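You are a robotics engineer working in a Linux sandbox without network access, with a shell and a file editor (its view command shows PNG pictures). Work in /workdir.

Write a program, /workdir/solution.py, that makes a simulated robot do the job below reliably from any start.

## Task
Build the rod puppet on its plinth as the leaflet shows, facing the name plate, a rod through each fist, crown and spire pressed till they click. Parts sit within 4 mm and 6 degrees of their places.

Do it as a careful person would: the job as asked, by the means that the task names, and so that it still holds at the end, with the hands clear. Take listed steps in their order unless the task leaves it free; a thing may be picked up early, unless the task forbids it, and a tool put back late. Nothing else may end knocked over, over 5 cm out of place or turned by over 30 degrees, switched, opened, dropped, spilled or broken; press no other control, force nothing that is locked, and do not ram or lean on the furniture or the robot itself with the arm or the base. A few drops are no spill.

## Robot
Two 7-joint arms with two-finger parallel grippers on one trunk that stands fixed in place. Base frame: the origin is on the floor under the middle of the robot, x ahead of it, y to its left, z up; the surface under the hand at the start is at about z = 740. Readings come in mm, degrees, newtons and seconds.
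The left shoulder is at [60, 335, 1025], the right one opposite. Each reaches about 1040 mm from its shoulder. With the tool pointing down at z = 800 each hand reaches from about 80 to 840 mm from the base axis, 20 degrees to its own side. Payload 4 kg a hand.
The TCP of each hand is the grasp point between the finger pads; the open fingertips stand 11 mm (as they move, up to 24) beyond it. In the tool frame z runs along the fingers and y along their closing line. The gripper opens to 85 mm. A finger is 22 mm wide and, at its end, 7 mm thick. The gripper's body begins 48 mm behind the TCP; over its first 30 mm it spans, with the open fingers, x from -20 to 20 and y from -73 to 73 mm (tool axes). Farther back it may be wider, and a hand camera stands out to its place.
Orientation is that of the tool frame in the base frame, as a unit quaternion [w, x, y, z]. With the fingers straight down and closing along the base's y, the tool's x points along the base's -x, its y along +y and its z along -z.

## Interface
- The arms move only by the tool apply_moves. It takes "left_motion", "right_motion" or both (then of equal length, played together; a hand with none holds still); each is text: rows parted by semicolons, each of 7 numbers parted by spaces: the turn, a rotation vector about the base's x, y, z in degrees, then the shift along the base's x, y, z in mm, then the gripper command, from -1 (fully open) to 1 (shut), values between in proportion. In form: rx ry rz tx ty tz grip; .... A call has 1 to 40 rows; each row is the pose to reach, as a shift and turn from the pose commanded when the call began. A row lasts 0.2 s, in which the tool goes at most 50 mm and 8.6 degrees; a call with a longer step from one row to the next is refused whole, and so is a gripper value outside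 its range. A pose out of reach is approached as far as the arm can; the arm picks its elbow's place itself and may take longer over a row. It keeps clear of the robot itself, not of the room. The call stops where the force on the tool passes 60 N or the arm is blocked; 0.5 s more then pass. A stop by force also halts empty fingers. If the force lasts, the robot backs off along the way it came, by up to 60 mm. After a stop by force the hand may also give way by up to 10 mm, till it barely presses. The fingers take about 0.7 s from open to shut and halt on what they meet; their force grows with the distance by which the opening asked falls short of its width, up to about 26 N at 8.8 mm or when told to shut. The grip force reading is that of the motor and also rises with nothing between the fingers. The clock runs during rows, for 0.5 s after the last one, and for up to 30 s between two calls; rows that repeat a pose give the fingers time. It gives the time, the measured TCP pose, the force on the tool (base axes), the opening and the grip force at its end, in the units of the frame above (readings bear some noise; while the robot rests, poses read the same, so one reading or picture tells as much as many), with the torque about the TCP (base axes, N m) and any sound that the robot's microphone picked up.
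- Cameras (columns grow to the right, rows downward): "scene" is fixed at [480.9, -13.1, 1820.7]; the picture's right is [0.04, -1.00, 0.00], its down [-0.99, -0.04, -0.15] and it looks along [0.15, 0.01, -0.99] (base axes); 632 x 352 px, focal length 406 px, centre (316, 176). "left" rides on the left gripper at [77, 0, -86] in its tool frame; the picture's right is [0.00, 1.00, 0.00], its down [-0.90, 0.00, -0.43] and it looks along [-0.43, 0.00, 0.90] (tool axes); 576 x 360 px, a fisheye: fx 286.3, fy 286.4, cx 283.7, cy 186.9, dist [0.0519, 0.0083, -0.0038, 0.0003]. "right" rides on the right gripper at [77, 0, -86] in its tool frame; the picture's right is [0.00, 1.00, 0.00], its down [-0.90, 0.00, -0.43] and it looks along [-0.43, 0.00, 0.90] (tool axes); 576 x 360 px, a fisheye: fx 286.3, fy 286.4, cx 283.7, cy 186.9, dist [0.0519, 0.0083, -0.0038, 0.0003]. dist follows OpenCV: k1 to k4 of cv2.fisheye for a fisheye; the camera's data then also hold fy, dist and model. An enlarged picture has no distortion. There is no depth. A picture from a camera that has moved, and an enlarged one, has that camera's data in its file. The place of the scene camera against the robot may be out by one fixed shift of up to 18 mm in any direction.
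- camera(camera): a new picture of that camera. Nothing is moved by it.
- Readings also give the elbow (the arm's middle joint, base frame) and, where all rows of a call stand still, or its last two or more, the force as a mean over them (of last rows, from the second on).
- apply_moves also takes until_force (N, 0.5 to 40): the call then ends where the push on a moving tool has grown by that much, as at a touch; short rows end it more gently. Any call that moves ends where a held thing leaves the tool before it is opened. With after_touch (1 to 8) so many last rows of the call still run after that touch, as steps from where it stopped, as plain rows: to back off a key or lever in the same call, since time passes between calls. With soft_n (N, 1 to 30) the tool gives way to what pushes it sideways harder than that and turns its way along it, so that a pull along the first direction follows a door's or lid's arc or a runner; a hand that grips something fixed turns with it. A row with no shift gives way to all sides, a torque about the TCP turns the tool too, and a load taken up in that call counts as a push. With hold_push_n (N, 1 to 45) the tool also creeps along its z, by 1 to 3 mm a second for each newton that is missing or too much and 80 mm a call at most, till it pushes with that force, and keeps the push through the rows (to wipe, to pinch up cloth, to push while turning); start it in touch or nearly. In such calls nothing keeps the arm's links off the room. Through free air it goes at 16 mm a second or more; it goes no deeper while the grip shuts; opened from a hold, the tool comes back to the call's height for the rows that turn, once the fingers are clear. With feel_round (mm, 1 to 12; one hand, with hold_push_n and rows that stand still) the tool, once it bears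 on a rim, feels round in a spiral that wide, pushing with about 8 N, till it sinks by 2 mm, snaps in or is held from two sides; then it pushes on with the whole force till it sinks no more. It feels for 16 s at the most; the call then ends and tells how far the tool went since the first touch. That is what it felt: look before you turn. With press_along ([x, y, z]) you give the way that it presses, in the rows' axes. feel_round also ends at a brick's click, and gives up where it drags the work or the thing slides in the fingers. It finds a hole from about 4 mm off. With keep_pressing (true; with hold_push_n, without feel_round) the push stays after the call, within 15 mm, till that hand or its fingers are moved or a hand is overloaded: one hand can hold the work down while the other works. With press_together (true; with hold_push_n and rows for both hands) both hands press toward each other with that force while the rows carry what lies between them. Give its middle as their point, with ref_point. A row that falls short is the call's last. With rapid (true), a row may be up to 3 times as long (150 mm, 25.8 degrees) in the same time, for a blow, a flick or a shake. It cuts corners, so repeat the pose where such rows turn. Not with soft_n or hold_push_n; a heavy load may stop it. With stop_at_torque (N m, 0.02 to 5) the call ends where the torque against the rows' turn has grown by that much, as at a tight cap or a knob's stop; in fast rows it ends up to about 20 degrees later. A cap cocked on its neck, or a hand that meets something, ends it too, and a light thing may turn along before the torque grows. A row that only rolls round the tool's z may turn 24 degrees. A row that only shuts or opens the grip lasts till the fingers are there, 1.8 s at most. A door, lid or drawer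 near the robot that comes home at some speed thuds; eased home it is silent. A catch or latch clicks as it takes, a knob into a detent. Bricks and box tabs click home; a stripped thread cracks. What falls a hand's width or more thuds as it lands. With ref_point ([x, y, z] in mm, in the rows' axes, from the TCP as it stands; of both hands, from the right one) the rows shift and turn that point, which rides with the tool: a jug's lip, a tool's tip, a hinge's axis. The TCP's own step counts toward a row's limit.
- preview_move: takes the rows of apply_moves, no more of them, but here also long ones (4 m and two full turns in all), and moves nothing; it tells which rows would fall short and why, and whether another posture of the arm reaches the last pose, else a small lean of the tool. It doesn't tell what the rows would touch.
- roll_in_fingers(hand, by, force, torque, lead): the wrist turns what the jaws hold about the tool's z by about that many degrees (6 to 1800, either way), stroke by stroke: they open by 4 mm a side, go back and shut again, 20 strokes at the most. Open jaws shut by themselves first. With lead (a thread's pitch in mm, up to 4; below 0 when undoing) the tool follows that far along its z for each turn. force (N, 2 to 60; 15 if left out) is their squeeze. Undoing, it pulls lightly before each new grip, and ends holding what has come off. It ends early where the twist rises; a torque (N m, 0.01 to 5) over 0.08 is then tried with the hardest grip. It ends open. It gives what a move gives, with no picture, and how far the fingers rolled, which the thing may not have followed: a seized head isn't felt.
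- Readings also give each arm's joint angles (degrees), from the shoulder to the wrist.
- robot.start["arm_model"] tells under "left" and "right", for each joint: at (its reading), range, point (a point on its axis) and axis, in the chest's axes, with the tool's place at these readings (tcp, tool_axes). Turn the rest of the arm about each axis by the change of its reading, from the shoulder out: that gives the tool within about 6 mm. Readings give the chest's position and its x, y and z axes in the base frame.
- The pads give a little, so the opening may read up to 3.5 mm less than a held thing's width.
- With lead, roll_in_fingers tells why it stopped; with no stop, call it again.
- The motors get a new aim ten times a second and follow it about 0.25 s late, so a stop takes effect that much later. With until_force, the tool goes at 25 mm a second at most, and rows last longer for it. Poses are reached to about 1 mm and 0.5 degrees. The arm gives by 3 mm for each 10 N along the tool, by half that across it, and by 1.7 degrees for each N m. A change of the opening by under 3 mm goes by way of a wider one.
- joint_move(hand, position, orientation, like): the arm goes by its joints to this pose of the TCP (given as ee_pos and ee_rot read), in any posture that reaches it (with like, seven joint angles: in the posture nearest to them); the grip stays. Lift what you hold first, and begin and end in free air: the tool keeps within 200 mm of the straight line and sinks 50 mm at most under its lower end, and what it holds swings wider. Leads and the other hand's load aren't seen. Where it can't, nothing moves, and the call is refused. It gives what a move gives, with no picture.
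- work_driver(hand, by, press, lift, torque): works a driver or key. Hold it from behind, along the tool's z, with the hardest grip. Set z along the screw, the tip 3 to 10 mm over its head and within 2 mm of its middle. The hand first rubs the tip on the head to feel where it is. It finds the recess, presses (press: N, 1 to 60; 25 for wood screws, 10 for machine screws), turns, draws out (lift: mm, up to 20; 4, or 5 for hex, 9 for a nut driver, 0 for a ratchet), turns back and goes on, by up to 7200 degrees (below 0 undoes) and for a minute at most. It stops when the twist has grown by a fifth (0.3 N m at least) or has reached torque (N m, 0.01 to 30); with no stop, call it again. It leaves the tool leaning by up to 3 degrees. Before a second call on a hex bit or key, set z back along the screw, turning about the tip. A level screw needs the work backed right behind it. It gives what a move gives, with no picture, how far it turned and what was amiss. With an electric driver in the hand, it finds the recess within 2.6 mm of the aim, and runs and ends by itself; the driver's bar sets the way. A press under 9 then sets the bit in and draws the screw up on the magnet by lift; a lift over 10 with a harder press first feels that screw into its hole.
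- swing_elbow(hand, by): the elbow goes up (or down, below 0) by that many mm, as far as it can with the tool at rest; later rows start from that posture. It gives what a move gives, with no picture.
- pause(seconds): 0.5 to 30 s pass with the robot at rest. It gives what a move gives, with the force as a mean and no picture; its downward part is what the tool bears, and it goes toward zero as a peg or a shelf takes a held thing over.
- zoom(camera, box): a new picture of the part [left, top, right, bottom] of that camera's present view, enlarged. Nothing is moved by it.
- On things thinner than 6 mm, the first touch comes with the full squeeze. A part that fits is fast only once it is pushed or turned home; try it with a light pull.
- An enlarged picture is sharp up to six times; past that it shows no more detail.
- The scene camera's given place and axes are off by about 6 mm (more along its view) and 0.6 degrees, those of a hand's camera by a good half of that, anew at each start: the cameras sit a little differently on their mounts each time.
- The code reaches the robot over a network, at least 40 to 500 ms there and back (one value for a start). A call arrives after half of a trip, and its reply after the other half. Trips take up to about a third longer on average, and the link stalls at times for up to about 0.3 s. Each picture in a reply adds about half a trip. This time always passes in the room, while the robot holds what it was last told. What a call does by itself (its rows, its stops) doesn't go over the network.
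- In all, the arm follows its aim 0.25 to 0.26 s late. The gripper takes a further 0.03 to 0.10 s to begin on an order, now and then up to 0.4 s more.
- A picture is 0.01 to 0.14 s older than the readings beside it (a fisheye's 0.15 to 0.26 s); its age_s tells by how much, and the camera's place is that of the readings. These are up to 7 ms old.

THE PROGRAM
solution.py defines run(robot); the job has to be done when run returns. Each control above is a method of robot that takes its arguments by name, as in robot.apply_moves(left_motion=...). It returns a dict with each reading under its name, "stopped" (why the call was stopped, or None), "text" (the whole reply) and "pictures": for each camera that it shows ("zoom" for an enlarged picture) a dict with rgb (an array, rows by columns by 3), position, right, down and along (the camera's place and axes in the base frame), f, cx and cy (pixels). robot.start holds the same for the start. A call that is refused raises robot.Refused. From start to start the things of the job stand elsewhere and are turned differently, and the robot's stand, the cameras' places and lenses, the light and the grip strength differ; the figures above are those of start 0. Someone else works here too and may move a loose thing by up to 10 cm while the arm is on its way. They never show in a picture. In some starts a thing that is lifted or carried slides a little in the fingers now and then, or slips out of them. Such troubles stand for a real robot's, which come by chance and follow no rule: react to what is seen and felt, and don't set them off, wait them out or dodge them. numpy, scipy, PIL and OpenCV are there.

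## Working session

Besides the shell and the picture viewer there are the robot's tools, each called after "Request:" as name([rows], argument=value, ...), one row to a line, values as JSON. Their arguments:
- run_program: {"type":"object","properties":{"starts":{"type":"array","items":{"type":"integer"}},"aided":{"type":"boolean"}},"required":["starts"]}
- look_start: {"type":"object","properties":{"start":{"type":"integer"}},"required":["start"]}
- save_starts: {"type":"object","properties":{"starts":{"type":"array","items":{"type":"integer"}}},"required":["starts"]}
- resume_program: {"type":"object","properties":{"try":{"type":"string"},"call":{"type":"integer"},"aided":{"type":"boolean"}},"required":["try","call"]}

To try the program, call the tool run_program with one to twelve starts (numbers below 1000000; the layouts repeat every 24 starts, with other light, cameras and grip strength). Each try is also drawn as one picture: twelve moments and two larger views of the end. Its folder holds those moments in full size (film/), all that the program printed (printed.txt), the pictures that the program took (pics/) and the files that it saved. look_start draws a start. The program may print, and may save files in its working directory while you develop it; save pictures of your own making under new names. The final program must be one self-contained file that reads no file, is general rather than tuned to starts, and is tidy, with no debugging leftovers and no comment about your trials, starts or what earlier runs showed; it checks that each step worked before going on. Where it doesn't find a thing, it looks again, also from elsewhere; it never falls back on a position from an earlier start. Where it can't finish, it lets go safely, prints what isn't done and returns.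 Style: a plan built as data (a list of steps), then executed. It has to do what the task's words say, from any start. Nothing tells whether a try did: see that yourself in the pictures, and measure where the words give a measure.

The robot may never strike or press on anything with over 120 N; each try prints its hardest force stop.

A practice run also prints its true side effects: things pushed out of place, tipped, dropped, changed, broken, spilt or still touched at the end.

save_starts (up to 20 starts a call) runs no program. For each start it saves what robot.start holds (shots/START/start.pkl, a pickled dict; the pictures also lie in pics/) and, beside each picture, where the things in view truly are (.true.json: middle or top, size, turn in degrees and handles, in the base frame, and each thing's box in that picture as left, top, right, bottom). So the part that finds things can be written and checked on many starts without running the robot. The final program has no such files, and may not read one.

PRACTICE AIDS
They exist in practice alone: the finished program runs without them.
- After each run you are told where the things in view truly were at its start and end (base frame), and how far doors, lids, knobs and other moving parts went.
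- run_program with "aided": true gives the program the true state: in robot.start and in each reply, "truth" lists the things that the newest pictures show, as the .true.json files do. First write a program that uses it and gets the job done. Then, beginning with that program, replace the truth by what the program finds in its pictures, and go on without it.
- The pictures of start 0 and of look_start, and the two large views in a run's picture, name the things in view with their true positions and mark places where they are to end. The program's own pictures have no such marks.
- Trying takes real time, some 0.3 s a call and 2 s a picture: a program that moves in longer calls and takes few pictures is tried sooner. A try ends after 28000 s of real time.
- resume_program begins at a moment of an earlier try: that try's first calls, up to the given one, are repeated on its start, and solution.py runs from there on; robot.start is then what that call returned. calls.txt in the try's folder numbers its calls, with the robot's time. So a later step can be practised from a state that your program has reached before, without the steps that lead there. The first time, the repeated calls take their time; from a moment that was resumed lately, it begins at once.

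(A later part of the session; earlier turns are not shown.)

```bash
cd /workdir; cat src/00_head.py src/10_geom.py src/50_room.py src/90_plan.py; cat dev/smoke2.py; cat dev/ed.py
```

```text
"""Builds the rod puppet on its plinth, in the order of the leaflet.

The job is the list PLAN at the end of this file.  Every step finds its part by fitting a model of
it to pictures of the hand cameras, plans a grasp that is clear and in reach at both ends, lines the
part up under the eyes of both hands, feels it home and checks in new pictures that it sits.

Lengths are in mm, angles in degrees, forces in N.  A pose is a 4 x 4 matrix.
"""
import contextlib
import itertools
import math
from collections import Counter
from dataclasses import dataclass, field
from functools import cached_property, lru_cache

import cv2
import numpy as np
from scipy import ndimage
from scipy.spatial import ConvexHull
from scipy.spatial.transform import Rotation


# ---------------------------------------------------------------------------------------- geometry

X, Y, Z = np.eye(3)
norm = np.linalg.norm


def unit(v):
    v = np.asarray(v, float)
    return v / np.sqrt(np.einsum("...i,...i->...", v, v) + 1e-24)[..., None]


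def rot(vector):
    """Rotation matrices of rotation vectors."""
    return Rotation.from_rotvec(vector, degrees=True).as_matrix()


def rotvec(matrix):
    return Rotation.from_matrix(matrix).as_rotvec(degrees=True)


def pose(position=(0, 0, 0), rotation=np.eye(3)):
    position, rotation = np.asarray(position, float), np.asarray(rotation, float)
    T = np.zeros(np.broadcast_shapes(position.shape[:-1], rotation.shape[:-2]) + (4, 4))
    T[..., :3, :3], T[..., :3, 3], T[..., 3, 3] = rotation, position, 1
    return T


def inv(T):
    back = np.swapaxes(T[..., :3, :3], -1, -2)
    return pose(-(back @ T[..., :3, 3:])[..., 0], back)


def place(T, points):
    """Points of a frame in the outer frame; a stack of poses gives a stack of results."""
    points = np.asarray(points, float)
    shift = T[..., :3, 3] if points.ndim == 1 else T[..., None, :3, 3]
    return points @ np.swapaxes(T[..., :3, :3], -1, -2) + shift


def shifted(T, by):
    return pose(T[..., :3, 3] + by, T[..., :3, :3])


def turned(T, vector, about):
    """The pose turned by a rotation vector about a point."""
    R = rot(vector)
    return pose(about - R @ about, R) @ T


def axes_from(z, y):
    """Rotations with this z axis and a y axis as near to y as can be."""
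    z = unit(z)
    x = unit(np.cross(y, z))
    return np.stack([x, np.cross(z, x), z * np.ones_like(x)], -1)


def swing(a, b):
    """The shortest rotation vector that turns direction a into direction b."""
    across = np.cross(a, b)
    if norm(across) < 1e-9:
        across = 1e-9 * np.cross(a, [0.6, 0.48, 0.64])
    return across / norm(across) * math.degrees(math.atan2(norm(across), np.dot(a, b)))


def angle(a, b):
    return np.degrees(np.arccos(np.clip(np.sum(unit(a) * unit(b), -1), -1, 1)))


def heading(azimuth, elevation=0.0):
    a, e = np.radians(azimuth), np.radians(elevation)
    return np.stack(np.broadcast_arrays(np.cos(e) * np.cos(a), np.cos(e) * np.sin(a), np.sin(e)), -1)


def between(A, B, shares):
    """Poses on the straight way from A to B."""
    shares = np.asarray(shares, float)[:, None]
    turn = rot(shares * rotvec(B[:3, :3] @ A[:3, :3].T))
    return pose(A[:3, 3] + shares * (B[:3, 3] - A[:3, 3]), turn @ A[:3, :3])


def gap(A, B):
    """Distance and angle between two poses."""
    return norm(A[:3, 3] - B[:3, 3]), norm(rotvec(A[:3, :3] @ B[:3, :3].T))


# ------------------------------------------------------------------------------- room and clearance

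WALL_POINT, WALL_NORMAL = np.array([400, -600, 0.0]), heading(81)
TRUNK = np.array([(0, 0, z, 150) for z in (750, 870, 990)] + [(-60, 0, z, 110) for z in (1110, 1230, 1350)]
                 + [(60, y, z, 60) for y in (-335, 335) for z in (780, 860, 940)], float)


class Trouble(Exception):
    """Something didn't go as planned."""


class NoWay(Trouble):
    """A hand can't get to where it should."""


class Lost(Trouble):
    """A thing isn't where it was thought to be."""


class Stuck(Trouble):
    """A part is held in a way that is of no use."""


def finger_end(opening):
    """How far the fingertips stand beyond the TCP."""
    return min(24, math.sqrt(57.15 ** 2 - (opening / 2 - 5) ** 2) - 32)


@lru_cache(maxsize=None)
def gripper(opening):
    """Spheres (x, y, z, radius) that fill a hand in its tool frame."""
    w, e = opening / 2, finger_end(opening)
    knuckle = np.array([55 + opening / 12, -64 - opening / 3.7])
    finger = [(x, w + 3.2, e - z, 3.2) for x in (-8, -2.7, 2.7, 8) for z in (3.2, 9, 15, 21, 27, 34)]
    finger += [(x, w + y, e - 1, 1) for x in (-10, 10) for y in (1, 6)]
    finger += [(x, w + 8, e - z, 4.8) for x in (-3, 3) for z in (9, 16, 23, 30, 36)]
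    finger += [(x, w + 16, e - 44, 8) for x in (-6, 6)]
    for t in (0, 0.3, 0.6):
        finger += [(x, w + 6 + t * (6.7 - w), e - 43 - t * (33 + e), 6.5) for x in (-13, 0, 13)]
    for t in (0, 0.33, 0.66, 1):
        finger += [(x, *(1 - t) * np.array([w + 26, e - 48]) + t * knuckle, 9) for x in (-7, 7)]
    finger += [(x, 11, -60, 11) for x in (-6, 6)] + [(0, 22, -82, 20), (0, 42, -82, 14), (58, 27, -151, 25)]
    body = [(0, 0, -115, 41), (0, 0, -145, 44), (0, 0, -180, 47), (0, 0, -220, 47), (0, 0, -260, 48), (0, 0, -305, 56),
            (-40, 0, -92, 18), (-40, 0, -113, 18), (82, 0, -100, 20), (62, 0, -113, 13), (44, 0, -122, 13),
            (58, 0, -151, 25)]
    return np.vstack([finger, np.array(finger) * [1, -1, 1, 1], body])


def moved(T, spheres):
    centres = place(T, spheres[:, :3])
    return np.concatenate([centres, np.broadcast_to(spheres[:, 3:], centres.shape[:-1] + (1,))], -1)


def swept(spheres, margin):
    """The spheres all along a way through some sets of them, grown by a margin."""
    legs = [np.linspace(a, b, math.ceil(abs(b - a).max() / 45) + 1)[1:] for a, b in zip(spheres, spheres[1:])]
    return np.vstack([spheres[:1], *legs]).reshape(-1, 4) + [0, 0, 0, margin]


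def apart(spheres, others):
    """The least distance between each set of spheres and one other set."""
    sets = spheres.reshape(-1, *spheres.shape[-2:])
    least = np.empty(len(sets))
    for i, own in enumerate(sets):
        squares = np.sum(own[:, :3] ** 2, 1)[:, None] + np.sum(others[:, :3] ** 2, 1) - 2 * own[:, :3] @ others[:, :3].T
        least[i] = (np.sqrt(np.maximum(squares, 0)) - own[:, 3:] - others[:, 3]).min()
    return least.reshape(spheres.shape[:-2])


def bounds_clearance(points):
    return np.minimum(points[..., 2] - TABLE_Z, (points - WALL_POINT) @ WALL_NORMAL)


def clearance(spheres, bodies, enough=40.0, bounded=True):
    """The least distance of each set of spheres or points from the bodies, the table and the wall."""
    points, radii = spheres[..., :3].reshape(-1, 3), spheres[..., 3:].sum(-1).ravel()
    free = np.minimum(bounds_clearance(points) - radii, enough) if bounded else np.full(len(points), enough)
    squares = np.sum(points ** 2, 1)
    for body in bodies:
        centre = body.centre
        near = squares - 2 * points @ centre + centre @ centre < (body.shape.radius + radii + enough) ** 2
        if near.any():
            free[near] = np.minimum(free[near], body.distance(points[near]) - radii[near])
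    return free.reshape(spheres.shape[:-1]).min(-1)

# -------------------------------------------------------------------------------------------- plan

@dataclass
class Step:
    """One part and its seat in the puppet's frame.  'through' names what it has to enter on its way
    down, each with the height above the seat at which they meet."""
    name: str
    shape: Shape
    position: tuple
    through: dict
    yaw: float = 0.0
    tenon: bool = False
    clicks: bool = False

    @property
    def seat(self):
        return pose(self.position, rot(Z * self.yaw))

    @property
    def rise(self):
        return max(self.through.values())

    @property
    def mate(self):
        """The name of what the part rests in."""
        return list(self.through)[-1]

    @property
    def touch(self):
        """The force that counts as a touch on the way in."""
        return 2.5 if self.tenon else 4.0

    @property
    def tip(self):
        """The point of the part that goes in first."""
        return -Z * self.rise * self.tenon

    def hangs_on(self, name):
        """Whether this part turns along with the one so named."""
        return self.tenon and (self.mate == name or STEPS[self.mate].hangs_on(name))

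    def covers(self, other):
        """Whether this part, once fitted, bars the other's way to its seat."""
        stacked = self.mate == other.mate == "centre rod" and self.position[2] > other.position[2]
        return stacked or other.name in self.through


PLAN = [
    Step("centre rod", CENTRE_ROD, (0, 0, -25), {"plinth": 25}),
    Step("skirt", SKIRT, (0, 0, 0), {"centre rod": 199}),
    Step("belt", BELT, (0, 0, 95), {"centre rod": 104}),
    Step("torso", TORSO, (0, 0, 109), {"centre rod": 90}),
    Step("wing", WING, (0, 30, 148.8), {"torso": 14}, tenon=True),
    Step("collar", COLLAR, (0, 0, 169), {"centre rod": 30}),
    Step("left upper arm", UPPER_ARM, (28, 0, 162.2), {"torso": 14}, tenon=True),
    Step("right upper arm", UPPER_ARM, (-28, 0, 162.2), {"torso": 14}, yaw=180, tenon=True),
    Step("left forearm", FOREARM, (72, 0, 132.2), {"left upper arm": 14}, tenon=True),
    Step("right forearm", FOREARM, (-72, 0, 132.2), {"right upper arm": 14}, tenon=True),
    Step("left hand rod", HAND_ROD, (72, -50, -22), {"left forearm": 165.7, "plinth": 22}),
    Step("right hand rod", HAND_ROD, (-72, -50, -22), {"right forearm": 165.7, "plinth": 22}),
    Step("head", HEAD, (0, 0, 180), {"centre rod": 19}),
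    Step("crown", CROWN, (0, 0, 236), {"head": 10}, clicks=True),
    Step("spire", SPIRE, (0, 0, 266), {"crown": 9}, clicks=True),
]
STEPS = {step.name: step for step in PLAN}
SEATS = {"plinth": np.eye(4), **{step.name: step.seat for step in PLAN}}
# plans the whole job on a kinematic robot with perfect vision
from real import *
import lib,traceback
n=int(sys.argv[1]);robot=Fake(n);b=Builder(robot);sc=b.scene;set_real(sc,n)
def locate(spreads,views): return {x:Fit(1,100,np.eye(6),np.eye(6)*.1,x.centre) for x in spreads}
sc.locate=locate;sc.missed=lambda *a:[];sc.pictures=lambda *a:[]
sc.survey=lambda *a:None;sc.seek_load=lambda *a:None
Evidence.weigh=lambda s,b,P,*a:Find(1,1,1,P[0])
st=b.slide_tray
def slide(tray,T):log.append(f'TRAY {(T-tray.pose)[:2,3].round()} {rotvec(T[:3,:3]@tray.pose[:3,:3].T)[2]:.0f}');st(tray,T)
b.slide_tray=slide
for h in sc.hands: h.park()
log=[];b.troubles=set()
grip=b.grip
def g(hand,part,grasp,width,*a,**k):
    robot.grip=width;robot.r['heard']='snap';log.append(f"{hand.side[0]} at{grasp[:3,3].round(0)} z{grasp[:3,2].round(1)} y{grasp[:3,1].round(1)} w{width:.0f}".replace('. ',' ').replace('  ',' '));return grip(hand,part,grasp,width,*a,**k)
b.grip=g
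lib.ATTEMPTS=3;b.check=lambda s:setattr(b.bodies[s.name],"pose",b.seat(s))
att=b.attempt
def attempt(step):
    try: att(step)
    except Trouble as e: print('   ',type(e).__name__,'>'.join(f'{f.name}:{f.lineno}' for f in traceback.extract_tb(e.__traceback__)[2:]));raise
b.attempt=attempt
_route=Hand._route;cnt=[0]
def route(h,goal,*a):
    t=time.time();r=_route(h,goal,*a);cnt[0]+=1
    if r is None or len(r)>2:
        pickle.dump(dict(n=n,side=h.side,goal=goal,a=a,r=r,t=time.time()-t,poses={x.name:x.pose for x in sc.things+[sc.unseen]},hands={x.side:(x.q,x.tool,x.width,x.load and x.load.name,x.hold) for x in sc.hands}),open(f'/tmp/routes/{n}_{sys.argv[2]}_{cnt[0]:03}.pkl','wb'))
    return r
Hand._route=route
lib.ATTEMPTS=5
for step in PLAN: p=b.bodies[step.name];p.pose=b.seat(step);sc.built.append(p)
f=b.bodies['left forearm'];sc.built.remove(f);f.pose=pose([540,-150,748],rot(Y*90))
t=time.time();b.carry_out(PLAN[-1]);print(time.time()-t,' | '.join(log),b.undone())
def sub(p, *pairs):
    s=open(p).read()
    for a,b in zip(pairs[::2],pairs[1::2]):
        assert s.count(a)==1,(p,a,s.count(a))
        s=s.replace(a,b)
    open(p,'w').write(s)
def block(p,start,end,new):
    s=open(p).read();a=s.index(start);b=s.index(end,a) if end else len(s);open(p,'w').write(s[:a]+new+s[b:])
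H,SC,G,PL,W,V,SE,M,R=['/workdir/src/'+n+'.py' for n in '55_hand 60_scene 65_grasps 90_plan 95_work 40_vision 45_search 25_models 50_room'.split()]
```

```bash
cd /workdir; cat src/55_hand.py
```

```text
# ------------------------------------------------------------------------------------------- hands

WORK_AREA = np.array([660, -70, 760.0])
WIDE_BERTH, NARROW_BERTH = (28.0, 0.2), (14.0, 0.05)
RETREATS = ((120, 0), (120, 120), (0, 120), (220, 0), (50, 50), (220, 120))
SWEEPS = np.array([1, 1, 0.7, 0.8, 0.5, 0.5, 0.35])
LINKS, LINK_RADIUS = 12, 55.0
MARGIN, EMPTY = 3.0, 2.5


class Hand:
    """One arm with its gripper and camera."""

    def __init__(self, robot, side, things):
        self.robot, self.side, self.things = robot, side, things
        self.chain = Chain(robot.start["arm_model"][side], np.array(robot.start["chest position"]))
        self.other = self.load = self.hold = None
        self.clicked, self.rng = False, np.random.default_rng(0)
        self.read(robot.start)
        self.aim, self.lag, self.opening = self.tool, np.zeros(3), 85.0
        self.camera = Camera(self)

    def read(self, reply):
        w, x, y, z = reply[f"{self.side}_ee_rot"]
        self.tool = pose(reply[f"{self.side}_ee_pos"], Rotation.from_quat([x, y, z, w]).as_matrix())
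        self.q = np.array(reply[f"{self.side}_joint angles"], float)
        self.force = np.array(reply[f"{self.side}_force"], float)
        self.width = reply[f"{self.side}_width"]
        if self.load:
            self.load.pose = self.tool @ self.hold

    def call(self, control, **arguments):
        reply = control(**arguments)
        self.other.read(reply)
        self.read(reply)
        self.clicked |= any(sound in str(reply.get("heard")) for sound in ("snap", "click"))
        for hand in (self, self.other):
            if hand.load and hand.width < EMPTY:
                lost, hand.load, hand.aim = hand.load, None, hand.tool
                lost.pose = None
                raise Lost(f"the {lost.name} slipped out of the fingers")
        return reply

    def rest(self, seconds=0.5):
        return self.call(self.robot.pause, seconds=seconds)

    def pinched(self, shape, T):
        """The points of a shape at this pose that lie between the pads, in the tool's frame."""
        points = place(inv(self.tool) @ T, shape.surface[0][:3000])
        return points[(abs(points[:, 0]) < 12) & (abs(points[:, 2] - finger_end(self.width) + 18) < 19)]

    def spans(self, shape, T):
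        """Whether a shape at this pose just fills the gap between the pads."""
        y = self.pinched(shape, T)[:, 1]
        return all(abs(np.max(side * y, initial=-9) - self.width / 2 - 0.8) < 3.5 for side in (-1, 1))

    @property
    def obstacles(self):
        return [b for b in self.things if b.pose is not None and b is not self.load and b is not self.other.load]

    def spheres(self, q=None, tool=None, loaded=True):
        """The spheres of arm, hand and load: as they are now, or in these postures."""
        if q is None:
            q, tool = self.q, self.tool
        own, elbow, wrist = self.chain.forward(q)
        shares = np.linspace(0, 1, 7)[:, None]
        elbow, wrist = elbow[..., None, :], wrist[..., None, :]
        links = np.concatenate([self.chain.shoulder + shares[1:] * (elbow - self.chain.shoulder),
                                elbow + shares[1:] * (wrist - elbow)], -2)
        links = np.concatenate([links, np.full(links.shape[:-1] + (1,), LINK_RADIUS)], -1)
        carried = gripper(round(min(85, max(self.width, 0))))
        if self.load and loaded:
            cloud = self.load.shape.cloud
            cloud = cloud[::max(1, len(cloud) // 80)]
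            carried = np.vstack([carried, np.c_[place(self.hold, cloud), np.full(len(cloud), 2.0)]])
        return np.concatenate([links, moved(own if tool is None else tool, carried)], -2)

    def clearance(self, q, tool=None):
        spheres = self.spheres(q, tool)
        return np.minimum.reduce([clearance(spheres, self.obstacles), apart(spheres, self.other.spheres()),
                                  apart(spheres[..., 6:, :], TRUNK)])

    def reaches(self, ways):
        """Whether the wrist is within the arm's length and well clear of things all along each way."""
        wrists = ways[..., :3, 3] - WRIST_TO_TCP * ways[..., :3, 2]
        within = np.all(norm(wrists - self.chain.shoulder, axis=-1) < UPPER_LINK + LOWER_LINK - 8, 1)
        within[within] = clearance(wrists[within], self.obstacles, 80.0) > LINK_RADIUS + 16
        return within

    def efforts(self, ways):
        """For each way (a few tool poses) and posture: what it costs, and the joint angles along it."""
        q = self.chain.postures(ways)
        elbow = self.chain.forward(q)[1]
        cost = self.chain.strain(q) + np.tile((SWIVELS - 15) / 70, 2) ** 2
        cost += np.clip(120 - bounds_clearance(elbow), 0, None) / 40
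        cost[(bounds_clearance(elbow) < 70) | (elbow[..., 1] * self.chain.outward < 60) | (elbow[..., 2] < 960)] = np.inf
        steps = abs(np.diff(q, axis=1, append=q[:, -1:])).max((1, 3))
        return np.where(steps < 50, cost.max(1), np.inf), np.swapaxes(q, 1, 2)

    def choices(self, ways, costs, margin, avoid=None):
        """The ways whose start is clear by the margin and whose arm is clear all along, the cheapest
        first: their number, and the joint angles and spheres along them."""
        costs = np.where(self.reaches(ways), costs, np.inf)
        rows = np.argsort(costs)[:min(1500, np.isfinite(costs).sum())]
        if not len(rows):
            return
        effort, q = self.efforts(ways[rows])
        effort = effort + abs(q[:, :, 0] - self.q).max(-1) / 70 + costs[rows, None]
        order = np.argsort(effort, axis=None)[:np.isfinite(effort).sum()]
        failures = np.zeros(len(rows))
        for i, k in zip(*np.unravel_index(order, effort.shape)):
            if failures[i] < 8:
                spheres = self.spheres(q[i, k], ways[rows[i]])
                if (avoid is not None and apart(spheres[:, LINKS:], avoid).min() < 0
                        or clearance(spheres[0, LINKS:], self.obstacles) < margin):
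                    failures[i] = np.inf
                elif (clearance(spheres[:, :LINKS], self.obstacles).min() > 15 and apart(spheres[:, 6:], TRUNK).min() > 5
                      and (avoid is None or apart(spheres[:, :LINKS], avoid).min() > 0)):
                    failures[i] += 4
                    yield rows[i], q[i, k], spheres
                else:
                    failures[i] += 1

    def go(self, ways, costs=0.0, margin=MARGIN, avoid=None):
        """Goes to the start of the cheapest way that it can reach, and tells which that is."""
        other = self.other.spheres() + [0, 0, 0, margin]
        choices = self.choices(ways, costs, margin, other if avoid is None else np.vstack([other, avoid]))
        tried = []
        for i, q, _ in itertools.islice(choices, 6):
            if max(gap(ways[i, 0], self.tool)) < 1.5 or self._travel(ways[i, 0], q[0], *WIDE_BERTH):
                return i
            tried.append((i, q))
        for i, q in tried[:3]:
            if self._travel(ways[i, 0], q[0], *NARROW_BERTH):
                return i
        raise NoWay(f"the {self.side} hand finds no clear way")

    def park(self, avoid=None):
        """Goes up to its own side of the table."""
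        outward = self.chain.outward
        poses = self.viewpoints(WORK_AREA + 330 * outward * Y, heading(np.array([-12, 10, -35]) * outward, -52), [440, 520])
        self.go(poses[:, None], margin=20, avoid=avoid)

    def _travel(self, target, goal, margin, slope):
        """Follows a clear route by the joints, in shorter legs where a long one is refused."""
        for longest in (150, 50, 20):
            route = self._route(goal, margin, slope)
            if route is None:
                return False
            with contextlib.suppress(self.robot.Refused):
                for q in [q for leg in zip(route, route[1:]) for q in self._halts(*leg, longest)][:-1]:
                    self._joint_move(self.chain.forward(q)[0], q)
                self._joint_move(target, goal)
                return True
        return False

    def _halts(self, a, b, longest):
        """Postures on the way from a to b between which the tool goes nearly straight."""
        way = self.chain.forward(np.linspace(a, b, 20))[0][:, :3, 3]
        if (abs(b - a).max() <= longest and way[:, 2].min() > min(way[0, 2], way[-1, 2]) - 35
                and norm(way - np.linspace(way[0], way[-1], 20), axis=1).max() < 170):
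            return [b]
        middle = max(np.linspace(a, b, 11)[4:7], key=lambda q: min(abs(q[5]), 25))
        return self._halts(a, middle, longest) + self._halts(middle, b, longest)

    def _lures(self, q, other, rng):
        """Postures towards which a route may leave its end q: drawn back and up, folded, and scattered."""
        end = self.chain.forward(q)[0]
        options = self.chain.postures(np.array([shifted(end, up * Z - back * end[:3, 2]) for up, back in RETREATS]))
        yield from options[np.arange(len(options)), norm(options - q, axis=-1).argmin(1)]
        while True:
            folded = np.where(rng.random(7) < 0.5, q, other) + rng.normal(size=7) * [20, 0, 20, 0, 10, 10, 10]
            folded[[1, 3]] = rng.uniform([10, 35], [45, 100])
            yield folded
            yield (q + rng.random(7) * (other - q) + rng.normal(size=7) * rng.uniform(8, 35)
                   - rng.random() * np.array([0, 25, 0, 15, 0, 0, 0]))
            yield q + rng.normal(size=7) * 30

    def _route(self, goal, margin, slope):
        """Postures from here to the goal with straight ways between them, or None.  The ways are clear
        by the margin, and by less towards both ends.  Paths grow from both ends till two of them meet."""
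        error = self.tool[:3, 3] - self.chain.forward(self.q)[0][:3, 3]
        ends, rooms = (self.tool, self.chain.forward(goal)[0]), (self.clearance(self.q, self.tool), self.clearance(goal))

        def advance(a, b):
            """The posture b if the way there is clear, else one well short of the obstacle, or None."""
            q = np.linspace(a, b, int(abs((b - a) * SWEEPS).max() / 1.2) + 3)
            tools = shifted(self.chain.forward(q)[0], error * np.exp(-abs(q - self.q).max(1, keepdims=True) / 20))
            need = np.minimum(margin, np.min([room - 2 + slope * norm((tools - end)[:, :3, 3], axis=1)
                                              for end, room in zip(ends, rooms)], 0))
            for k in range(1, len(q), 12):
                blocked = self.clearance(q[k:k + 12], tools[k:k + 12]) < need[k:k + 12]
                if blocked.any():
                    return next(filter(self.chain.steady, q[3:int(0.8 * (k + blocked.argmax()))][::-1]), None)
            return b

        def grow(paths, target):
            path = min(paths, key=lambda path: norm((path[-1] - target) * SWEEPS))
            if (q := advance(path[-1], target)) is not None:
                paths.append([*path, q])
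            return q

        def straightened(path):
            k = next((k for k in range(len(path) - 1, 1, -1) if advance(path[0], path[k]) is path[k]), 1)
            return path[:1] + (straightened(path[k:]) if len(path) > 1 else [])

        if advance(self.q, goal) is goal:
            return [self.q, goal]
        trees = [[self.q]], [[goal]]
        lures = [filter(self.chain.steady, self._lures(*pair, self.rng)) for pair in ((self.q, goal), (goal, self.q))]
        for side in (0, 1) * 130:
            q = grow(trees[side], next(lures[side]))
            if q is not None and grow(trees[1 - side], q) is q:
                return straightened(trees[0][-1] + trees[1][-1][-2::-1])
        return None

    def _joint_move(self, target, q):
        x, y, z, w = Rotation.from_matrix(target[:3, :3]).as_quat().tolist()
        reply = self.call(self.robot.joint_move, hand=self.side, position=target[:3, 3].tolist(),
                          orientation=[w, x, y, z], like=q.tolist())
        self.aim = self.tool if reply["stopped"] else target
        self.lag = (self.tool - self.aim)[:3, 3] / 2
        if reply["stopped"]:
            raise Trouble(f"the {self.side} arm was stopped: {reply['stopped']}")

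    def slide(self, target=None, opening=None, step=30.0, settle=1, insist=True, **options):
        """Moves the tool along a straight line, so many mm a row, and sets the fingers.  If it insists,
        a free other hand that is in the way has to make room."""
        start, target = self.aim, self.aim if target is None else target
        self.opening = self.opening if opening is None else float(np.clip(opening, 0, 85))
        distance, turn = gap(target, start)
        count = min(max(1, math.ceil(distance / step), math.ceil(turn / min(6, step))), 40 - settle)
        way = between(start, target, np.minimum(np.arange(1, count + settle + 1) / count, 1))
        rows = np.c_[rotvec(way[:, :3, :3] @ start[:3, :3].T), way[:, :3, 3] - start[:3, 3],
                     np.full(len(way), 1 - self.opening / 42.5)]
        motion = "; ".join(" ".join(f"{v:.3f}" for v in row) for row in rows)
        reply = self.call(self.robot.apply_moves, **{f"{self.side}_motion": motion}, **options)
        self.aim = target
        if "out of reach" in reply["text"]:
            self.aim = self.tool
            if insist and "the other arm" in reply["text"] and not self.other.load:
                self.other.park()
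                return self.slide(target, None, step, settle, False, **options)
            if not reply["stopped"] and gap(self.tool, target)[0] > 6:
                raise NoWay(f"the {self.side} arm falls short")
        elif "on the row's line" in (reply["stopped"] or "") and distance > 0.1:
            done = (self.tool[:3, 3] - start[:3, 3]) @ (target[:3, 3] - start[:3, 3]) / distance ** 2
            self.aim = between(start, target, [np.clip(done, 0, 1)])[0]
        elif reply["stopped"]:
            self.aim = self.tool
        else:
            self.lag = (self.lag + (self.tool - self.aim)[:3, 3]) / 2
        return reply

    def open(self):
        if self.opening < 85 and not self.load:
            self.slide(opening=85)

    def let_go(self, least=0.0):
        """Opens the fingers a little and draws them back along themselves."""
        self.load = None
        self.slide(opening=max(self.width + FINGER_PLAY, least), settle=2)
        self.slide(backed(self.aim, [25])[0], step=4, settle=0, until_force=8)
        self.slide(backed(self.aim, [BACK_OFF - 25])[0], step=15)

    def carry(self, target, **options):
        """Moves the load along a straight line to this pose."""
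        wanted = target @ inv(self.hold)
        return self.slide(pose(wanted[:3, 3] - self.lag, wanted[:3, :3] @ self.tool[:3, :3].T @ self.aim[:3, :3]), **options)

    def viewpoints(self, point, directions, distances, glances=(0,)):
        """Tool poses from which the camera sees a point clear of the fingers: at every roll, and
        looking past it sideways by these angles."""
        directions = np.reshape(directions, (-1, 1, 1, 3))
        rolls = rot(Z * np.arange(0, 360, 30.0)[:, None])[:, None] @ rot(np.outer(glances, Y)) @ rot(X * -14)
        eyes = point - directions * np.reshape(distances, (-1, 1, 1))
        return (pose(eyes, axes_from(directions, np.cross(directions, [0.01, 0, 1])) @ rolls.reshape(-1, 3, 3))
                @ inv(self.camera.mount)).reshape(-1, 4, 4)


class Camera:
    """The camera that rides on a hand."""

    def __init__(self, hand):
        self.hand, self.lens = hand, hand.robot.start["pictures"][hand.side]
        self.mount = inv(hand.tool) @ camera_pose(self.lens)
        self.correction, self.colour_table = np.eye(4), None

    def balance(self, views):
        """Learns the camera's colours from the table top, the bluest of what it shows."""
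        tones = np.vstack([v.table_tones() for v in views if v.camera is self])
        warmth = tones[:, 0] + tones[:, 1]
        self.colour_table = colour_table(np.median(tones[warmth < np.percentile(warmth, 20) + 0.07], 0))

    @property
    def pose(self):
        return self.hand.tool @ self.mount @ self.correction

    def screens(self):
        """The spheres of the robot that may stand in the way."""
        spheres = np.vstack([h.spheres(loaded=False) for h in (self.hand, self.hand.other)])
        return spheres[norm(spheres[:, :3] - self.pose[:3, 3], axis=1) > spheres[:, 3] + 25]

    def view(self, points=None):
        """A new view: of all, or enlarged to hold the points; None if they are out of sight."""
        robot, side = self.hand.robot, self.hand.side
        if points is None:
            return View(robot.camera(camera=side)["pictures"][side], self, self.screens())
        size = np.array(self.lens["rgb"].shape[1::-1])
        pixels = to_pixels(self.lens, self.pose, points)
        if not np.all((pixels > 0) & (pixels < size), 1).any():
            return None
        low, high = np.clip(pixels.min(0) - 4, 0, size), np.clip(pixels.max(0) + 4, 0, size)
        half = np.maximum((high - low) / 2, size[0] / 14)
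        middle = np.clip((low + high) / 2, half, size - half)
        box = np.rint([*middle - half, *middle + half]).astype(int).tolist()
        return View(robot.zoom(camera=side, box=box)["pictures"]["zoom"], self, self.screens())
```

```bash
cd /workdir; cat src/60_scene.py
```

```text
# ------------------------------------------------------------------------------------------- scene

UNSEEN = Shape([block(750, -50, 330, 560, TABLE_Z, 990, WOOD), block(1000, -100, 150, 330, TABLE_Z, 1130, WOOD)], cell=15)
FOUND, SEEN_WELL, GONE = 0.45, 0.55, -0.55

# How a load may slip: drops, each with a turn about the tool's axes, and the spread of shift and turn round each.
SLIPS = [(list(itertools.product((0, 10, 20, 30), [0], (0, -18, 18, -36, 36), [0])), [4, 1, 4], [2, 6, 2]),
         (list(itertools.product([0], (0, -17, 17, -34, 34), [0], (0, -17, 17, -34, 34))), [2, 1.5, 2], [7, 7, 7])]


def box_round(point, half, height=40):
    return point + np.array(list(itertools.product((-half, half), (-half, half), (-height / 2, height / 2))))


def extent(*bodies, margin=8):
    return np.vstack([place(body.pose, body.shape.cloud) + side * margin for body in bodies for side in (-1, 1)])


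def standing(shape):
    """How far a thing that stands upright may be from a first guess."""
    return spread([2 * shape.cell, 2 * shape.cell, 1], [0.3, 0.3, 2])


def on_table(T):
    return pose([*T[:2, 3], TABLE_Z], rot(swing(T[:3, 2], Z)) @ T[:3, :3])


def ground(part):
    """Sets a part right on the table or a tray if it is nearly there."""
    for rise in place(part.pose, part.shape.cloud)[:, 2].min() - TABLE_Z - np.array([0, TRAY_HEIGHT]):
        if abs(rise) < 2.8:
            part.pose = shifted(part.pose, -rise * Z)


def overlaps(shape, T, bodies):
    points = place(T, shape.surface[0][:100])
    return any(np.mean(body.distance(points) < 2) > 0.4 for body in bodies)


class Scene:
    """Both hands, and all that their cameras have shown of the things on the table."""

    def __init__(self, robot, parts):
        self.parts = parts
        self.plinth, self.leaflet = Body("plinth", PLINTH), Body("leaflet", LEAFLET)
        self.trays = [Body("limb tray", LIMB_TRAY), Body("body tray", BODY_TRAY)]
        self.unseen = Body("what hasn't been seen", UNSEEN, np.eye(4))
        self.things = [self.plinth, self.leaflet, *self.trays, *parts]
        self.built, self.table, self.surveys = [], None, 0
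        self.hands = [Hand(robot, side, self.things + [self.unseen]) for side in ("left", "right")]
        self.hands[0].other, self.hands[1].other = self.hands[::-1]

    @property
    def known(self):
        return [b for b in self.things if b.pose is not None]

    @property
    def loose(self):
        return [b for b in self.known if b in self.parts and b not in self.built + [hand.load for hand in self.hands]]

    def pictures(self, *boxes):
        """New views from both hands, enlarged to hold each of these sets of points."""
        self.hands[0].rest()
        return [view for box in boxes for hand in self.hands if (view := hand.camera.view(box))]

    def riders(self, tray):
        """The parts that a tray carries."""
        return [b for b in self.loose if b.centre[2] > TABLE_Z + TRAY_HEIGHT + 3
                and np.all(abs(place(inv(tray.pose), b.centre))[:2] < tray.shape.high[:2])]

    def locate(self, spreads, views):
        """Fits bodies to views, and notes how the loads among them sit in the fingers.  A body that
        matches poorly stays where it was thought to be."""
        before = {body: body.pose for body in self.known}
        fits = fit(spreads, views, self.known, play=1.5)
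        for body in spreads:
            for member in body.group if fits[body].match < FOUND else ():
                member.pose = before[member]
        for part in set(self.built) & set(before) - {member for body in spreads for member in body.group}:
            part.pose = self.plinth.pose @ inv(before[self.plinth]) @ part.pose
        for hand in self.hands:
            if hand.load in spreads:
                hand.hold = inv(hand.tool) @ hand.load.pose
        return fits

    def seek_load(self, hand, views):
        """Finds a load anew that may have slid down between the pads or swung about them, or else twisted."""
        part, axes, rng = hand.load, hand.tool[:3, :3], np.random.default_rng(0)
        others = [b for b in self.known if b is not part]
        evidence = Evidence(views, others, self.table)
        pivot = place(hand.tool, np.vstack([hand.pinched(part.shape, part.pose), 10 * Z]).mean(0))
        down = axes[:, 1] * axes[2, 1] - Z
        best = evidence.weigh(part, [part.pose], spread([2, 0.5, 2], [1, 3, 1], axes, part.centre - pivot), 1.5)
        for moves, shifts, turns in SLIPS:
            if best.match > (0.9 if part.shape in (CENTRE_ROD, HAND_ROD) and moves is SLIPS[0][0] else 0.74):
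                return
            root, scored = spread(shifts, turns, axes, part.centre - pivot), []
            for drop, *turn in moves:
                trial = Body(part.name, part.shape, shifted(turned(part.pose, axes @ turn, pivot), down * drop))
                change, score = coarse_fit([(trial, view) for view in views], [trial, *others], root, rng)
                scored.append((score, nudged(trial.pose, change, trial.centre)))
            poses = [T for _, T in sorted(scored, key=lambda pair: -pair[0]) if hand.spans(part.shape, T)][:3]
            slid = evidence.weigh(part, poses, root / 2, 1.5)
            if slid.quality > best.quality and hand.spans(part.shape, slid.pose):
                way = norm(place(slid.pose - part.pose, part.shape.landmarks), axis=1).mean()
                if slid.match > max(best.match + 0.03 + 0.1 * way / part.shape.radius, 0.52):
                    best, part.pose, hand.hold = slid, slid.pose, inv(hand.tool) @ slid.pose

    def missed(self, views, bodies):
        """Those of the bodies whose places these views show empty."""
        def gone(body):
            evidence = Evidence(showing(views, body, 5), [b for b in self.known if b is not body])
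            trial = Body(body.name, body.shape, body.pose)
            return (evidence.agreement(body.shape, body.pose[None])[0] < GONE
                    and fit({trial: standing(body.shape)}, evidence.views, evidence.known)[trial].match < 0.7)

        return [body for body in bodies if gone(body)]

    def park_both(self):
        """Parks both hands, in whichever order they get past each other."""
        for hand in self.hands + self.hands[:1]:
            with contextlib.suppress(NoWay):
                hand.park()

    def go(self, hand, ways, costs, margin=MARGIN, avoid=None):
        """Takes a hand to the start of the cheapest way; a free other hand makes room if need be."""
        try:
            return hand.go(ways, costs, margin, avoid)
        except NoWay:
            if hand.other.load:
                raise
        hand.other.park()
        return hand.go(ways, costs, margin, avoid)

    @staticmethod
    def _pictures(hand, *boxes):
        hand.rest()
        return [view for box in boxes if (view := hand.camera.view(box))]

    def visit(self, hand, point, azimuth, elevation, *boxes, distance=440):
        """Views from about this direction, whole (None) or enlarged; none if it is out of reach."""
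        azimuth, elevation = azimuth * hand.chain.outward + 17 * math.sin(2 * self.surveys), elevation + self.surveys
        turns = np.array([0, -10, 10, -25, 25])
        poses = hand.viewpoints(point, heading(azimuth + turns, elevation), [distance, distance + 40])
        try:
            hand.go(poses[:, None], np.repeat(abs(turns) / 25, len(poses) // len(turns)), margin=10)
        except NoWay:
            return []
        return self._pictures(hand, *boxes)

    def survey(self, seats_in_use=()):
        """Looks at the whole table, from other places each time, and finds every loose thing anew."""
        middle, views = box_round(WORK_AREA, 170), []
        sides = {hand: WORK_AREA + 300 * hand.chain.outward * Y for hand in self.hands}
        for hand in self.hands:
            views += self.visit(hand, sides[hand], -12, -52, None)
        for hand in self.hands:
            views += self.visit(hand, WORK_AREA, -60, -55, None, middle)
            views += self.visit(hand, WORK_AREA, 0, -84, None, middle, box_round(sides[hand], 170))
            views += self.visit(hand, WORK_AREA, 5, -48, None, middle)
            views += self.visit(hand, sides[hand], -12, -52, box_round(sides[hand], 190))
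        self.surveys += 1
        if self.table is None:
            for hand in self.hands:
                hand.camera.balance(views)
            self.table = Evidence(views, []).table_sides()
        self.built = [part for part in self.built if part.pose is not None]
        loose = [part for part in self.parts if part not in self.built and all(part is not h.load for h in self.hands)]
        before = {body: body.pose for body in self.things}
        seen_before = [(body.shape, body.pose) for body in self.known]
        seats = {part: inv(self.plinth.pose) @ part.pose for part in self.built}
        for body in (self.plinth, self.leaflet, *self.trays, *loose, *seats):
            body.pose = None
        self._find([self.plinth], views, seen_before, 4 if self.unseen.pose is not None else 0.5)
        if self.plinth.pose is None:
            for body in self.things:
                body.pose = before[body]
            raise Lost("the plinth wasn't found")
        for part, seat in seats.items():
            part.pose = self.plinth.pose @ seat
        self._follow_turns(views)
        for part in self.missed(views, [b for b in self.built if b.shape is not CENTRE_ROD or len(self.built) < 3]):
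            self.built.remove(part)
            loose.append(part)
            part.pose = None
        if self.unseen.pose is not None:
            self._calibrate(views, (4, 1.5))
        self._find([self.leaflet, *self.trays], views, seen_before)
        views += self._tray_views({part: before[part] for part in loose})
        homes = [(shape, tray.pose @ pose(home)) for shape, (holder, places) in HOMES.items() for home in places
                 for tray in self.trays if tray.shape is holder and tray.pose is not None]
        self._find(loose, views, seen_before + homes + [(shape, self.plinth.pose @ seat) for shape, seat in seats_in_use])
        for body in (self.leaflet, *self.trays):
            if body.pose is None and self.unseen.pose is not None:
                raise Lost(f"the {body.name} wasn't found")
            if body.pose is None:
                body.pose = before[body]
        if self.unseen.pose is not None:
            self.unseen.pose = None
            self._calibrate(views + self._close_ups(), (2.5, 1))

    def _tray_views(self, loose):
        """Views of the trays that may carry these parts.  The hands keep clear of the parts' last places."""
        views = []
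        for part, last in loose.items():
            part.pose = last
        for tray in self.trays:
            if tray.pose is not None and any(HOMES.get(part.shape, [None])[0] is tray.shape for part in loose):
                hand = max(self.hands, key=lambda h: h.chain.outward * tray.centre[1])
                for azimuth, elevation in ((0, -80), (30, -55), (-45, -55)):
                    views += self.visit(hand, tray.centre, azimuth, elevation, box_round(tray.centre, 150))
        for part in loose:
            part.pose = None
        return views

    def _follow_turns(self, views):
        """Finds how far each built part has turned about its foot, together with all that hangs on it."""
        for part in self.built:
            if not part.shape.round and (seen := showing(views, part, 5)):
                part.riders = [b for b in self.built if STEPS[b.name].hangs_on(part.name)]
                self.locate({part: spread(0.6, [0.5, 0.5, 7], arm=part.centre - part.pose[:3, 3])}, seen)
            part.riders = ()

    def _close_ups(self):
        """Near views of the plinth from both hands, each turned another way."""
        views, top = [], place(self.plinth.pose, PLINTH.cloud)
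        for hand in self.hands:
            point = self.plinth.pose[:3, 3]
            views += self.visit(hand, point, 0, -82, top, distance=210)
            with contextlib.suppress(NoWay):
                hand.go(turned(hand.tool, np.outer([100, -100, 70, -70], Z), point)[:, None], [0, 0, 2, 2], margin=15)
                views += self._pictures(hand, top)
            views += self.visit(hand, point, -45, -50, top, distance=220)
            hand.park()
        return views

    def _find(self, bodies, views, expected, play=0.5):
        """Finds bodies, the large ones first: where they are expected, else standing anywhere, else lying anyhow."""
        for searching in (False, True):
            for body in sorted(bodies, key=lambda b: -b.shape.bulk):
                hints = [T for shape, T in expected if shape is body.shape and not overlaps(shape, T, self.known)]
                if body.pose is not None or not (searching or hints):
                    continue
                evidence = Evidence(views, self.known, self.table)
                best = evidence.weigh(body, hints, standing(body.shape), play)
                if searching:
                    best = max(best, self._seek(evidence, body, hints, play))
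                if best.sure or searching and best.quality > FOUND:
                    upended = body.shape in (BELT, CENTRE_ROD) and best.pose[2, 2] < 0
                    body.pose = best.pose @ turned(np.eye(4), X * 180 * upended, body.shape.centre)
                    if body in self.trays:
                        body.pose = on_table(body.pose)
                    elif body in self.parts:
                        ground(body)

    def _seek(self, evidence, body, hints, play):
        """The best place for a body in the parts of the table that show its colours."""
        best, shape = Find(), body.shape
        upright, lying = evidence.leads(shape, True), evidence.leads(shape, False)
        for _ in range(6):
            best = max(best, self._fit_standing(evidence, body, next(upright, ()), play))
            if body in self.parts and not best.sure:
                poses, hints = [*next(lying, ()), *evidence.climb(shape, np.reshape(hints, (-1, 4, 4)), ANY_WAY)], []
                fallen = evidence.polish(body, evidence.weigh(body, poses, spread(2, 5)), spread(1.5, 4))
                best = fallen if fallen.quality > best.quality + 0.04 else best
            if best.sure or best.quality > (0.6 if body in self.parts else FOUND):
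                break
        return best

    def _fit_standing(self, evidence, body, poses, play):
        shape = body.shape
        if body is self.plinth or body in self.trays:
            poses = [*poses[:2], *(turned(T, Z * 180, place(T, shape.centre)) for T in poses[:1])]
        best = evidence.weigh(body, poses, standing(shape), play)
        if body not in self.parts or best.quality > FOUND:
            best = evidence.polish(body, best, standing(shape), play)
        if best.quality and (body is self.plinth or body in self.trays):
            either = best.pose, turned(best.pose, Z * 180, place(best.pose, shape.centre))
            best = evidence.weigh(body, [max(either, key=lambda T: self._rightness(evidence, shape, T, play))],
                                  standing(shape), play)
        return best

    @staticmethod
    def _rightness(evidence, shape, T, play):
        """How well a board is turned: the plinth shows it by its holes and plate, a tray by its load."""
        board = Body("", shape, T)
        if shape is PLINTH:
            return fit({board: standing(shape)}, showing(evidence.views, board), evidence.known, play)[board].match
        return sum(evidence.agreement(part, T @ pose(places)).sum() for part, (tray, places) in HOMES.items() if tray is shape)

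    def _calibrate(self, views, doubts):
        """Corrects the cameras' places so that all views agree on the plinth."""
        others = [b for b in self.known if b is not self.plinth]
        for doubt in doubts:
            sightings = []
            for view in showing(views, self.plinth):
                alone = Body("plinth", PLINTH, self.plinth.pose)
                found = fit({alone: spread([doubt] * 3, [doubt / 4] * 3)}, [view], others)[alone]
                sightings.append((view, alone.pose, found))
            calibrate(self.plinth, sightings)
            for view in views:
                view.pose = view.given @ view.camera.correction
```

```bash
cd /workdir; cat src/65_grasps.py
```

```text
# ------------------------------------------------------------------------------------------ grasps

FINGER_PLAY, BACK_OFF, LIFT = 10.0, 65.0, 65.0
HANDOVER_COST = 6.0
LENS_ROOM = (77, 0, -86, 36)


def across(point, direction, cost=0.0):
    """A place to pinch a part along one direction."""
    return np.array(point, float), [direction], cost


def around(point, axis, cost=0.0, ways=6):
    """A place to pinch a part along so many directions square to an axis."""
    axis = unit(axis)
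    return np.array(point, float), rot(np.outer(np.arange(ways) * 180 / ways, axis)) @ (Z if axis[1] else Y), cost


def squarely(point, axis, cost=0.0):
    """A place where a limb twists in the fingers unless they meet its flat sides."""
    return around(point, axis, cost, 2)


PINCHES = {
    CENTRE_ROD: [across((0, 0, z), Y, cost) for z, cost in ((200, 0), (160, 0), (112, 0), (70, 1))],
    HAND_ROD: [across((0, 0, z), Y, cost) for z, cost in ((189, 0), (150, 1), (110, 1))],
    SKIRT: [across((0, 0, z), Y) for z in (80, 55)],
    BELT: [across((0, 0, 7), Y), across((0, 0, 9.5), Y), across((14, 0, 7), Z, 1)],
    COLLAR: [*(across((0, 0, z), Y) for z in (5, 7, 9.3)), across((9, 0, 5), Z, 2)],
    TORSO: [across((0, 0, 47), X, 0.5), around((0, 0, 6), Z, 0.5), across((0, 0, 45), Y), across((0, 29, 33), X, 1),
            across((22, 0, 44), Y, 1.5), across((-22, 0, 44), Y, 1.5)],
    WING: [across((0, 0, -8), X, 4), *(across((x, 0, z), Y) for x, z in ((0, 72), (27, 48), (-27, 48), (0, 45)))],
    HEAD: [around((0, 0, 44), Z), around((0, 0, 6), Z, 1), around((0, 0, 62), Z, 2)],
    UPPER_ARM: [squarely((2, 0, 4.4), X), squarely((13, 0, 3.4), X), squarely((22.2, 0, -14), Z, 0.5),
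                squarely((25.5, 0, -28), (-5.5, 0, 21), 0.5), squarely((44, 0, -38), Z, 0.5),
                across((44, 0, -38), Z, 1), across((0, 0, -9), Y, 2)],
    FOREARM: [squarely((0, -20, 6.5), Y), squarely((0, 0, 6.5), Z), squarely((0, -50, 6.5), Z, 0.5),
              across((0, -50, 6.5), Z, 4)],
    CROWN: [across((0, 0, z), Y, cost) for z, cost in ((4, 0), (5.5, 0), (12, 2), (15, 2), (22.5, 2))],
    SPIRE: [across((0, 0, 5), Y), across((0, 0, 7), Y), across((0, 0, 9.3), Y), across((0, 0, 17), Y, 3)],
    BODY_TRAY: [around((85, 42, 48), Z)],
    LIMB_TRAY: [around((x, 62, 45), Z) for x in (-85, -20)] + [around((38, y, 58), Z) for y in (45, -35)],
}
LIMBS = (UPPER_ARM, FOREARM)


def backed(tools, distances):
    """For each tool pose, the poses so far back along the fingers."""
    return tools[..., None, :, :] @ pose(np.outer(distances, -Z))


def raised(tools, heights):
    return pose(np.outer(heights, Z)) @ tools[..., None, :, :]


def finger_room(ways, openings, bodies, bounded=True):
    """The least clearance of the gripper along each way, a row of tool poses."""
    openings, free = np.broadcast_to(np.rint(np.minimum(openings, 85)), len(ways)), np.full(len(ways), 10.0)
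    for k in range(ways.shape[1]):
        for opening in np.unique(openings[free > 0]):
            rows = np.flatnonzero((openings == opening) & (free > 0))
            free[rows] = np.minimum(free[rows], clearance(moved(ways[rows, k], gripper(opening)), bodies, 10.0, bounded))
    return free


def pinches(shape, site, frames, pads, cost):
    """The grasps of a shape round a site, with the tool turned in these ways and its fingertips so far
    beyond and beside the site, at which the pads meet it face to face.  The cost is one for all, or one
    for each way."""
    skin = np.vstack([shape.surface[0][:3000], shape.edges[0]]) - site
    x, y, z = np.moveaxis((skin[norm(skin, axis=1) < 50] @ frames).astype(np.float32), -1, 0)
    weight = (shape.surface[0].mean(0) - site) @ frames
    for depth, side in pads:
        under = np.array([(abs(x - side) < 11 + k) & (abs(z - depth + 18.5) < 18.5 + k) for k in (-3.5, 0, 2)])
        reach = np.array([np.where(under, way, -99).max(-1) for way in (y, -y)])
        high, low, slope = reach[0, 1], -reach[1, 1], (np.diff(reach, axis=1) / [[3.5], [2]]).max((0, 1))
        contacts = under[1] & np.array([y > high[:, None] - 0.4, y < low[:, None] + 0.4])
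        spots = np.array([np.sum(contacts * v, -1) / (contacts.sum(-1) + 1e-9) for v in (x, z)])
        off, (aside, ahead), width = norm(spots[:, 0] - spots[:, 1], axis=0), spots.mean(1), high - low
        bite = depth - np.where(contacts, z, depth).min(-1).max(0)
        costs = (cost + off / 3 + 3 * slope + abs(aside - side) / 8 + np.clip(9 - depth + ahead, 0, None) / 4
                 + np.clip(8 - bite, 0, None) ** 2 / 3 + np.hypot(weight[:, 0] - aside, weight[:, 2] - ahead) / 60)
        for k in np.flatnonzero((off < np.clip(width / 6, 3, 6)) & (slope < 0.45) & (width > 4) & (width < 78)):
            tcp = site + frames[k] @ [side, (high[k] + low[k]) / 2, depth - finger_end(width[k])]
            yield pose(tcp, frames[k]), width[k], costs[k]


def usable(shape, found):
    """The tool poses, openings and costs of the grasps, each either way round, that leave the fingers
    room and keep the part away from the palm and the lens."""
    tools, widths, costs = map(np.array, zip(*found))
    tools, widths, costs = np.vstack([tools, tools * [-1, -1, 1, 1]]), np.tile(widths, 2), np.tile(costs, 2)
    alone, spheres = [Body("", shape, np.eye(4))], gripper(85)
    shy = np.vstack([spheres[(spheres[:, 2] < -55) & (abs(spheres[:, 1]) < 30)], LENS_ROOM])
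    clear = finger_room(backed(tools, [0, 10, 25]), widths + FINGER_PLAY, alone, False) > 1.5
    clear[clear] = clearance(moved(tools[clear], shy), alone, 10.0, False) > 6
    return tools[clear], widths[clear], costs[clear]


@lru_cache(maxsize=None)
def grasps(shape):
    """Tool poses in a part's frame at which it can be held well, their openings and costs."""
    found, pads = [], ((3, 0), (5, 0), (11, 0), (19, 0), (6, 6), (6, -6))
    for site, closings, cost in PINCHES[shape]:
        for closing in closings:
            frames = rot(np.outer(np.arange(0, 360, 15), closing)) @ axes_from(closing, X if closing[2] > 0.9 else Z)
            found += pinches(shape, site, frames[..., [1, 2, 0]], pads, cost)
    return usable(shape, found)


@lru_cache(maxsize=8)
def level_grasps(shape, up):
    """The grasps of a shape, and more that come from above with level fingertips when it lies this way up."""
    up = unit(up)
    exact = [np.cross(np.cross(ways[0], ways[-1]), up) if len(ways) > 1 else ways[0] for _, ways, _ in PINCHES[shape]]
    closings = unit([*heading(np.arange(0, 180, 10)) @ axes_from(up, [0.6, 0.48, 0.64]).T,
                     *(way for way in exact if norm(way) > 0.1 and abs(unit(way) @ up) < 0.2)])
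    frames = axes_from(np.cross(closings, np.cross(closings, up)), closings)
    frames = (frames[:, None] @ rot(np.outer([0, 12, -12, 27, -27], Y))).reshape(-1, 3, 3)
    pads = list(itertools.product((3.5, 5.5, 11), (0, 4, -4, 8, -8)))
    found = []
    for site, ways, _ in PINCHES[shape]:
        skew = np.degrees(np.arccos(np.clip(abs(frames[:, :, 1] @ np.transpose(ways)).max(1), 0, 1))) * (shape in LIMBS)
        found += pinches(shape, site, frames, pads, 1.0 + np.clip(skew - 8, 0, None) / 4)
    return tuple(map(np.concatenate, zip(grasps(shape), usable(shape, found)))) if found else grasps(shape)


def grasps_for(part):
    up = part.pose[2, :3]
    return grasps(part.shape) if part.shape.round or up[2] > 0.98 else level_grasps(part.shape, tuple(up.round(2)))


def spins(shape):
    """The turns that leave a shape as it is."""
    return pose(rotation=rot(np.outer(np.arange(0, 360, 15 if shape.round else 360), Z)))


def way_costs(hand, ways, carrying, backing, widths, bodies):
    """What it costs a hand to follow each way.  The fingers are shut on the part while it makes the
    moves 'carrying' from the way's middle pose, and a little open while it makes those in 'backing'."""
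    rows = np.flatnonzero(hand.reaches(ways))
    free = finger_room(raised(ways[rows, 1], carrying), widths[rows], bodies)
    rows, free = rows[free > 1], free[free > 1]
    free = np.minimum(free, finger_room(backed(ways[rows, 1], backing), widths[rows] + FINGER_PLAY, bodies))
    rows, free = rows[free > 1], free[free > 1]
    costs = np.full(len(ways), np.inf)
    for some in np.array_split(np.arange(len(rows)), len(rows) // 500 + 1):
        if len(some):
            costs[rows[some]] = hand.efforts(ways[rows[some]])[0].min(1) + 4 * np.clip(1 - free[some] / 6, 0, 1) ** 2
    return costs


def pick_ways(hand, part, lift, tools, widths, bodies):
    """For each grasp and each of the part's spins: the way to pick the part up, and its cost."""
    level = pose(rotation=rot(Z * math.degrees(math.atan2(part.pose[2, 1], part.pose[2, 0])) * part.shape.round))
    at = (part.pose @ level @ spins(part.shape) @ tools[:, None]).reshape(-1, 4, 4)
    ways = np.stack([backed(at, [BACK_OFF])[:, 0], at, shifted(at, lift * Z)], 1)
    costs = way_costs(hand, ways, [0, 8, 20, 40] if lift else [-2], [0, 8, 20, 40, BACK_OFF],
                      np.repeat(widths, len(at) // len(tools)), [b for b in bodies if b is not part])
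    return ways.reshape(len(tools), -1, 3, 4, 4), costs.reshape(len(tools), -1)


def place_ways(hand, shape, seat, rise, tools, widths, bodies):
    """For each grasp and each of the part's spins: the way to lower it onto its seat, and its cost."""
    at = (seat @ spins(shape) @ tools[:, None]).reshape(-1, 4, 4)
    ways = np.stack([shifted(at, rise * Z), at, backed(at, [BACK_OFF])[:, 0]], 1)
    costs = way_costs(hand, ways, np.linspace(-1, rise, int(rise / 15) + 2), [0, 8, 20, 40, BACK_OFF],
                      np.repeat(widths, len(at) // len(tools)), bodies)
    return ways.reshape(len(tools), -1, 3, 4, 4), costs.reshape(len(tools), -1)


def shortlist(tools, costs, most, spacing=1.0):
    """The cheapest grasps that differ clearly from each other."""
    order, best = np.argsort(costs)[:np.isfinite(costs).sum()], []
    while len(order) and len(best) < most:
        best.append(order[0])
        order = order[norm((tools[order] - tools[order[0]])[:, :3] / [0.45, 0.45, 0.45, 7], axis=(1, 2)) > spacing]
    return np.array(best, int)


def sharing_costs(tool, width, tools, widths, least=5):
    """What it costs to take a part by each of these grasps while another hand holds it."""
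    giver = np.vstack([moved(tool, gripper(round(width))),
                       moved(backed(tool, [0, 15]), gripper(round(min(85, width + FINGER_PLAY)))).reshape(-1, 4)])
    free = np.array([apart(moved(backed(T, [0, 15, 40]), gripper(round(min(85, w + FINGER_PLAY)))), giver).min()
                     if np.dot(T[:3, 2], tool[:3, 2]) < 0.35 else 0 for T, w in zip(tools, widths)])
    return np.where(free > least, 3 * np.clip(1 - free / 20, 0, 1) ** 2 + tools[:, :3, 2] @ tool[:3, 2] + 1, np.inf)


def passing_costs(tools, widths, *takings):
    """What it costs to go on from each of these grasps by one of the other hand's takings."""
    return HANDOVER_COST + np.array([np.min(sharing_costs(tool, width, *takings[:2]) + takings[2], initial=np.inf)
                                     for tool, width in zip(tools, widths)])
```

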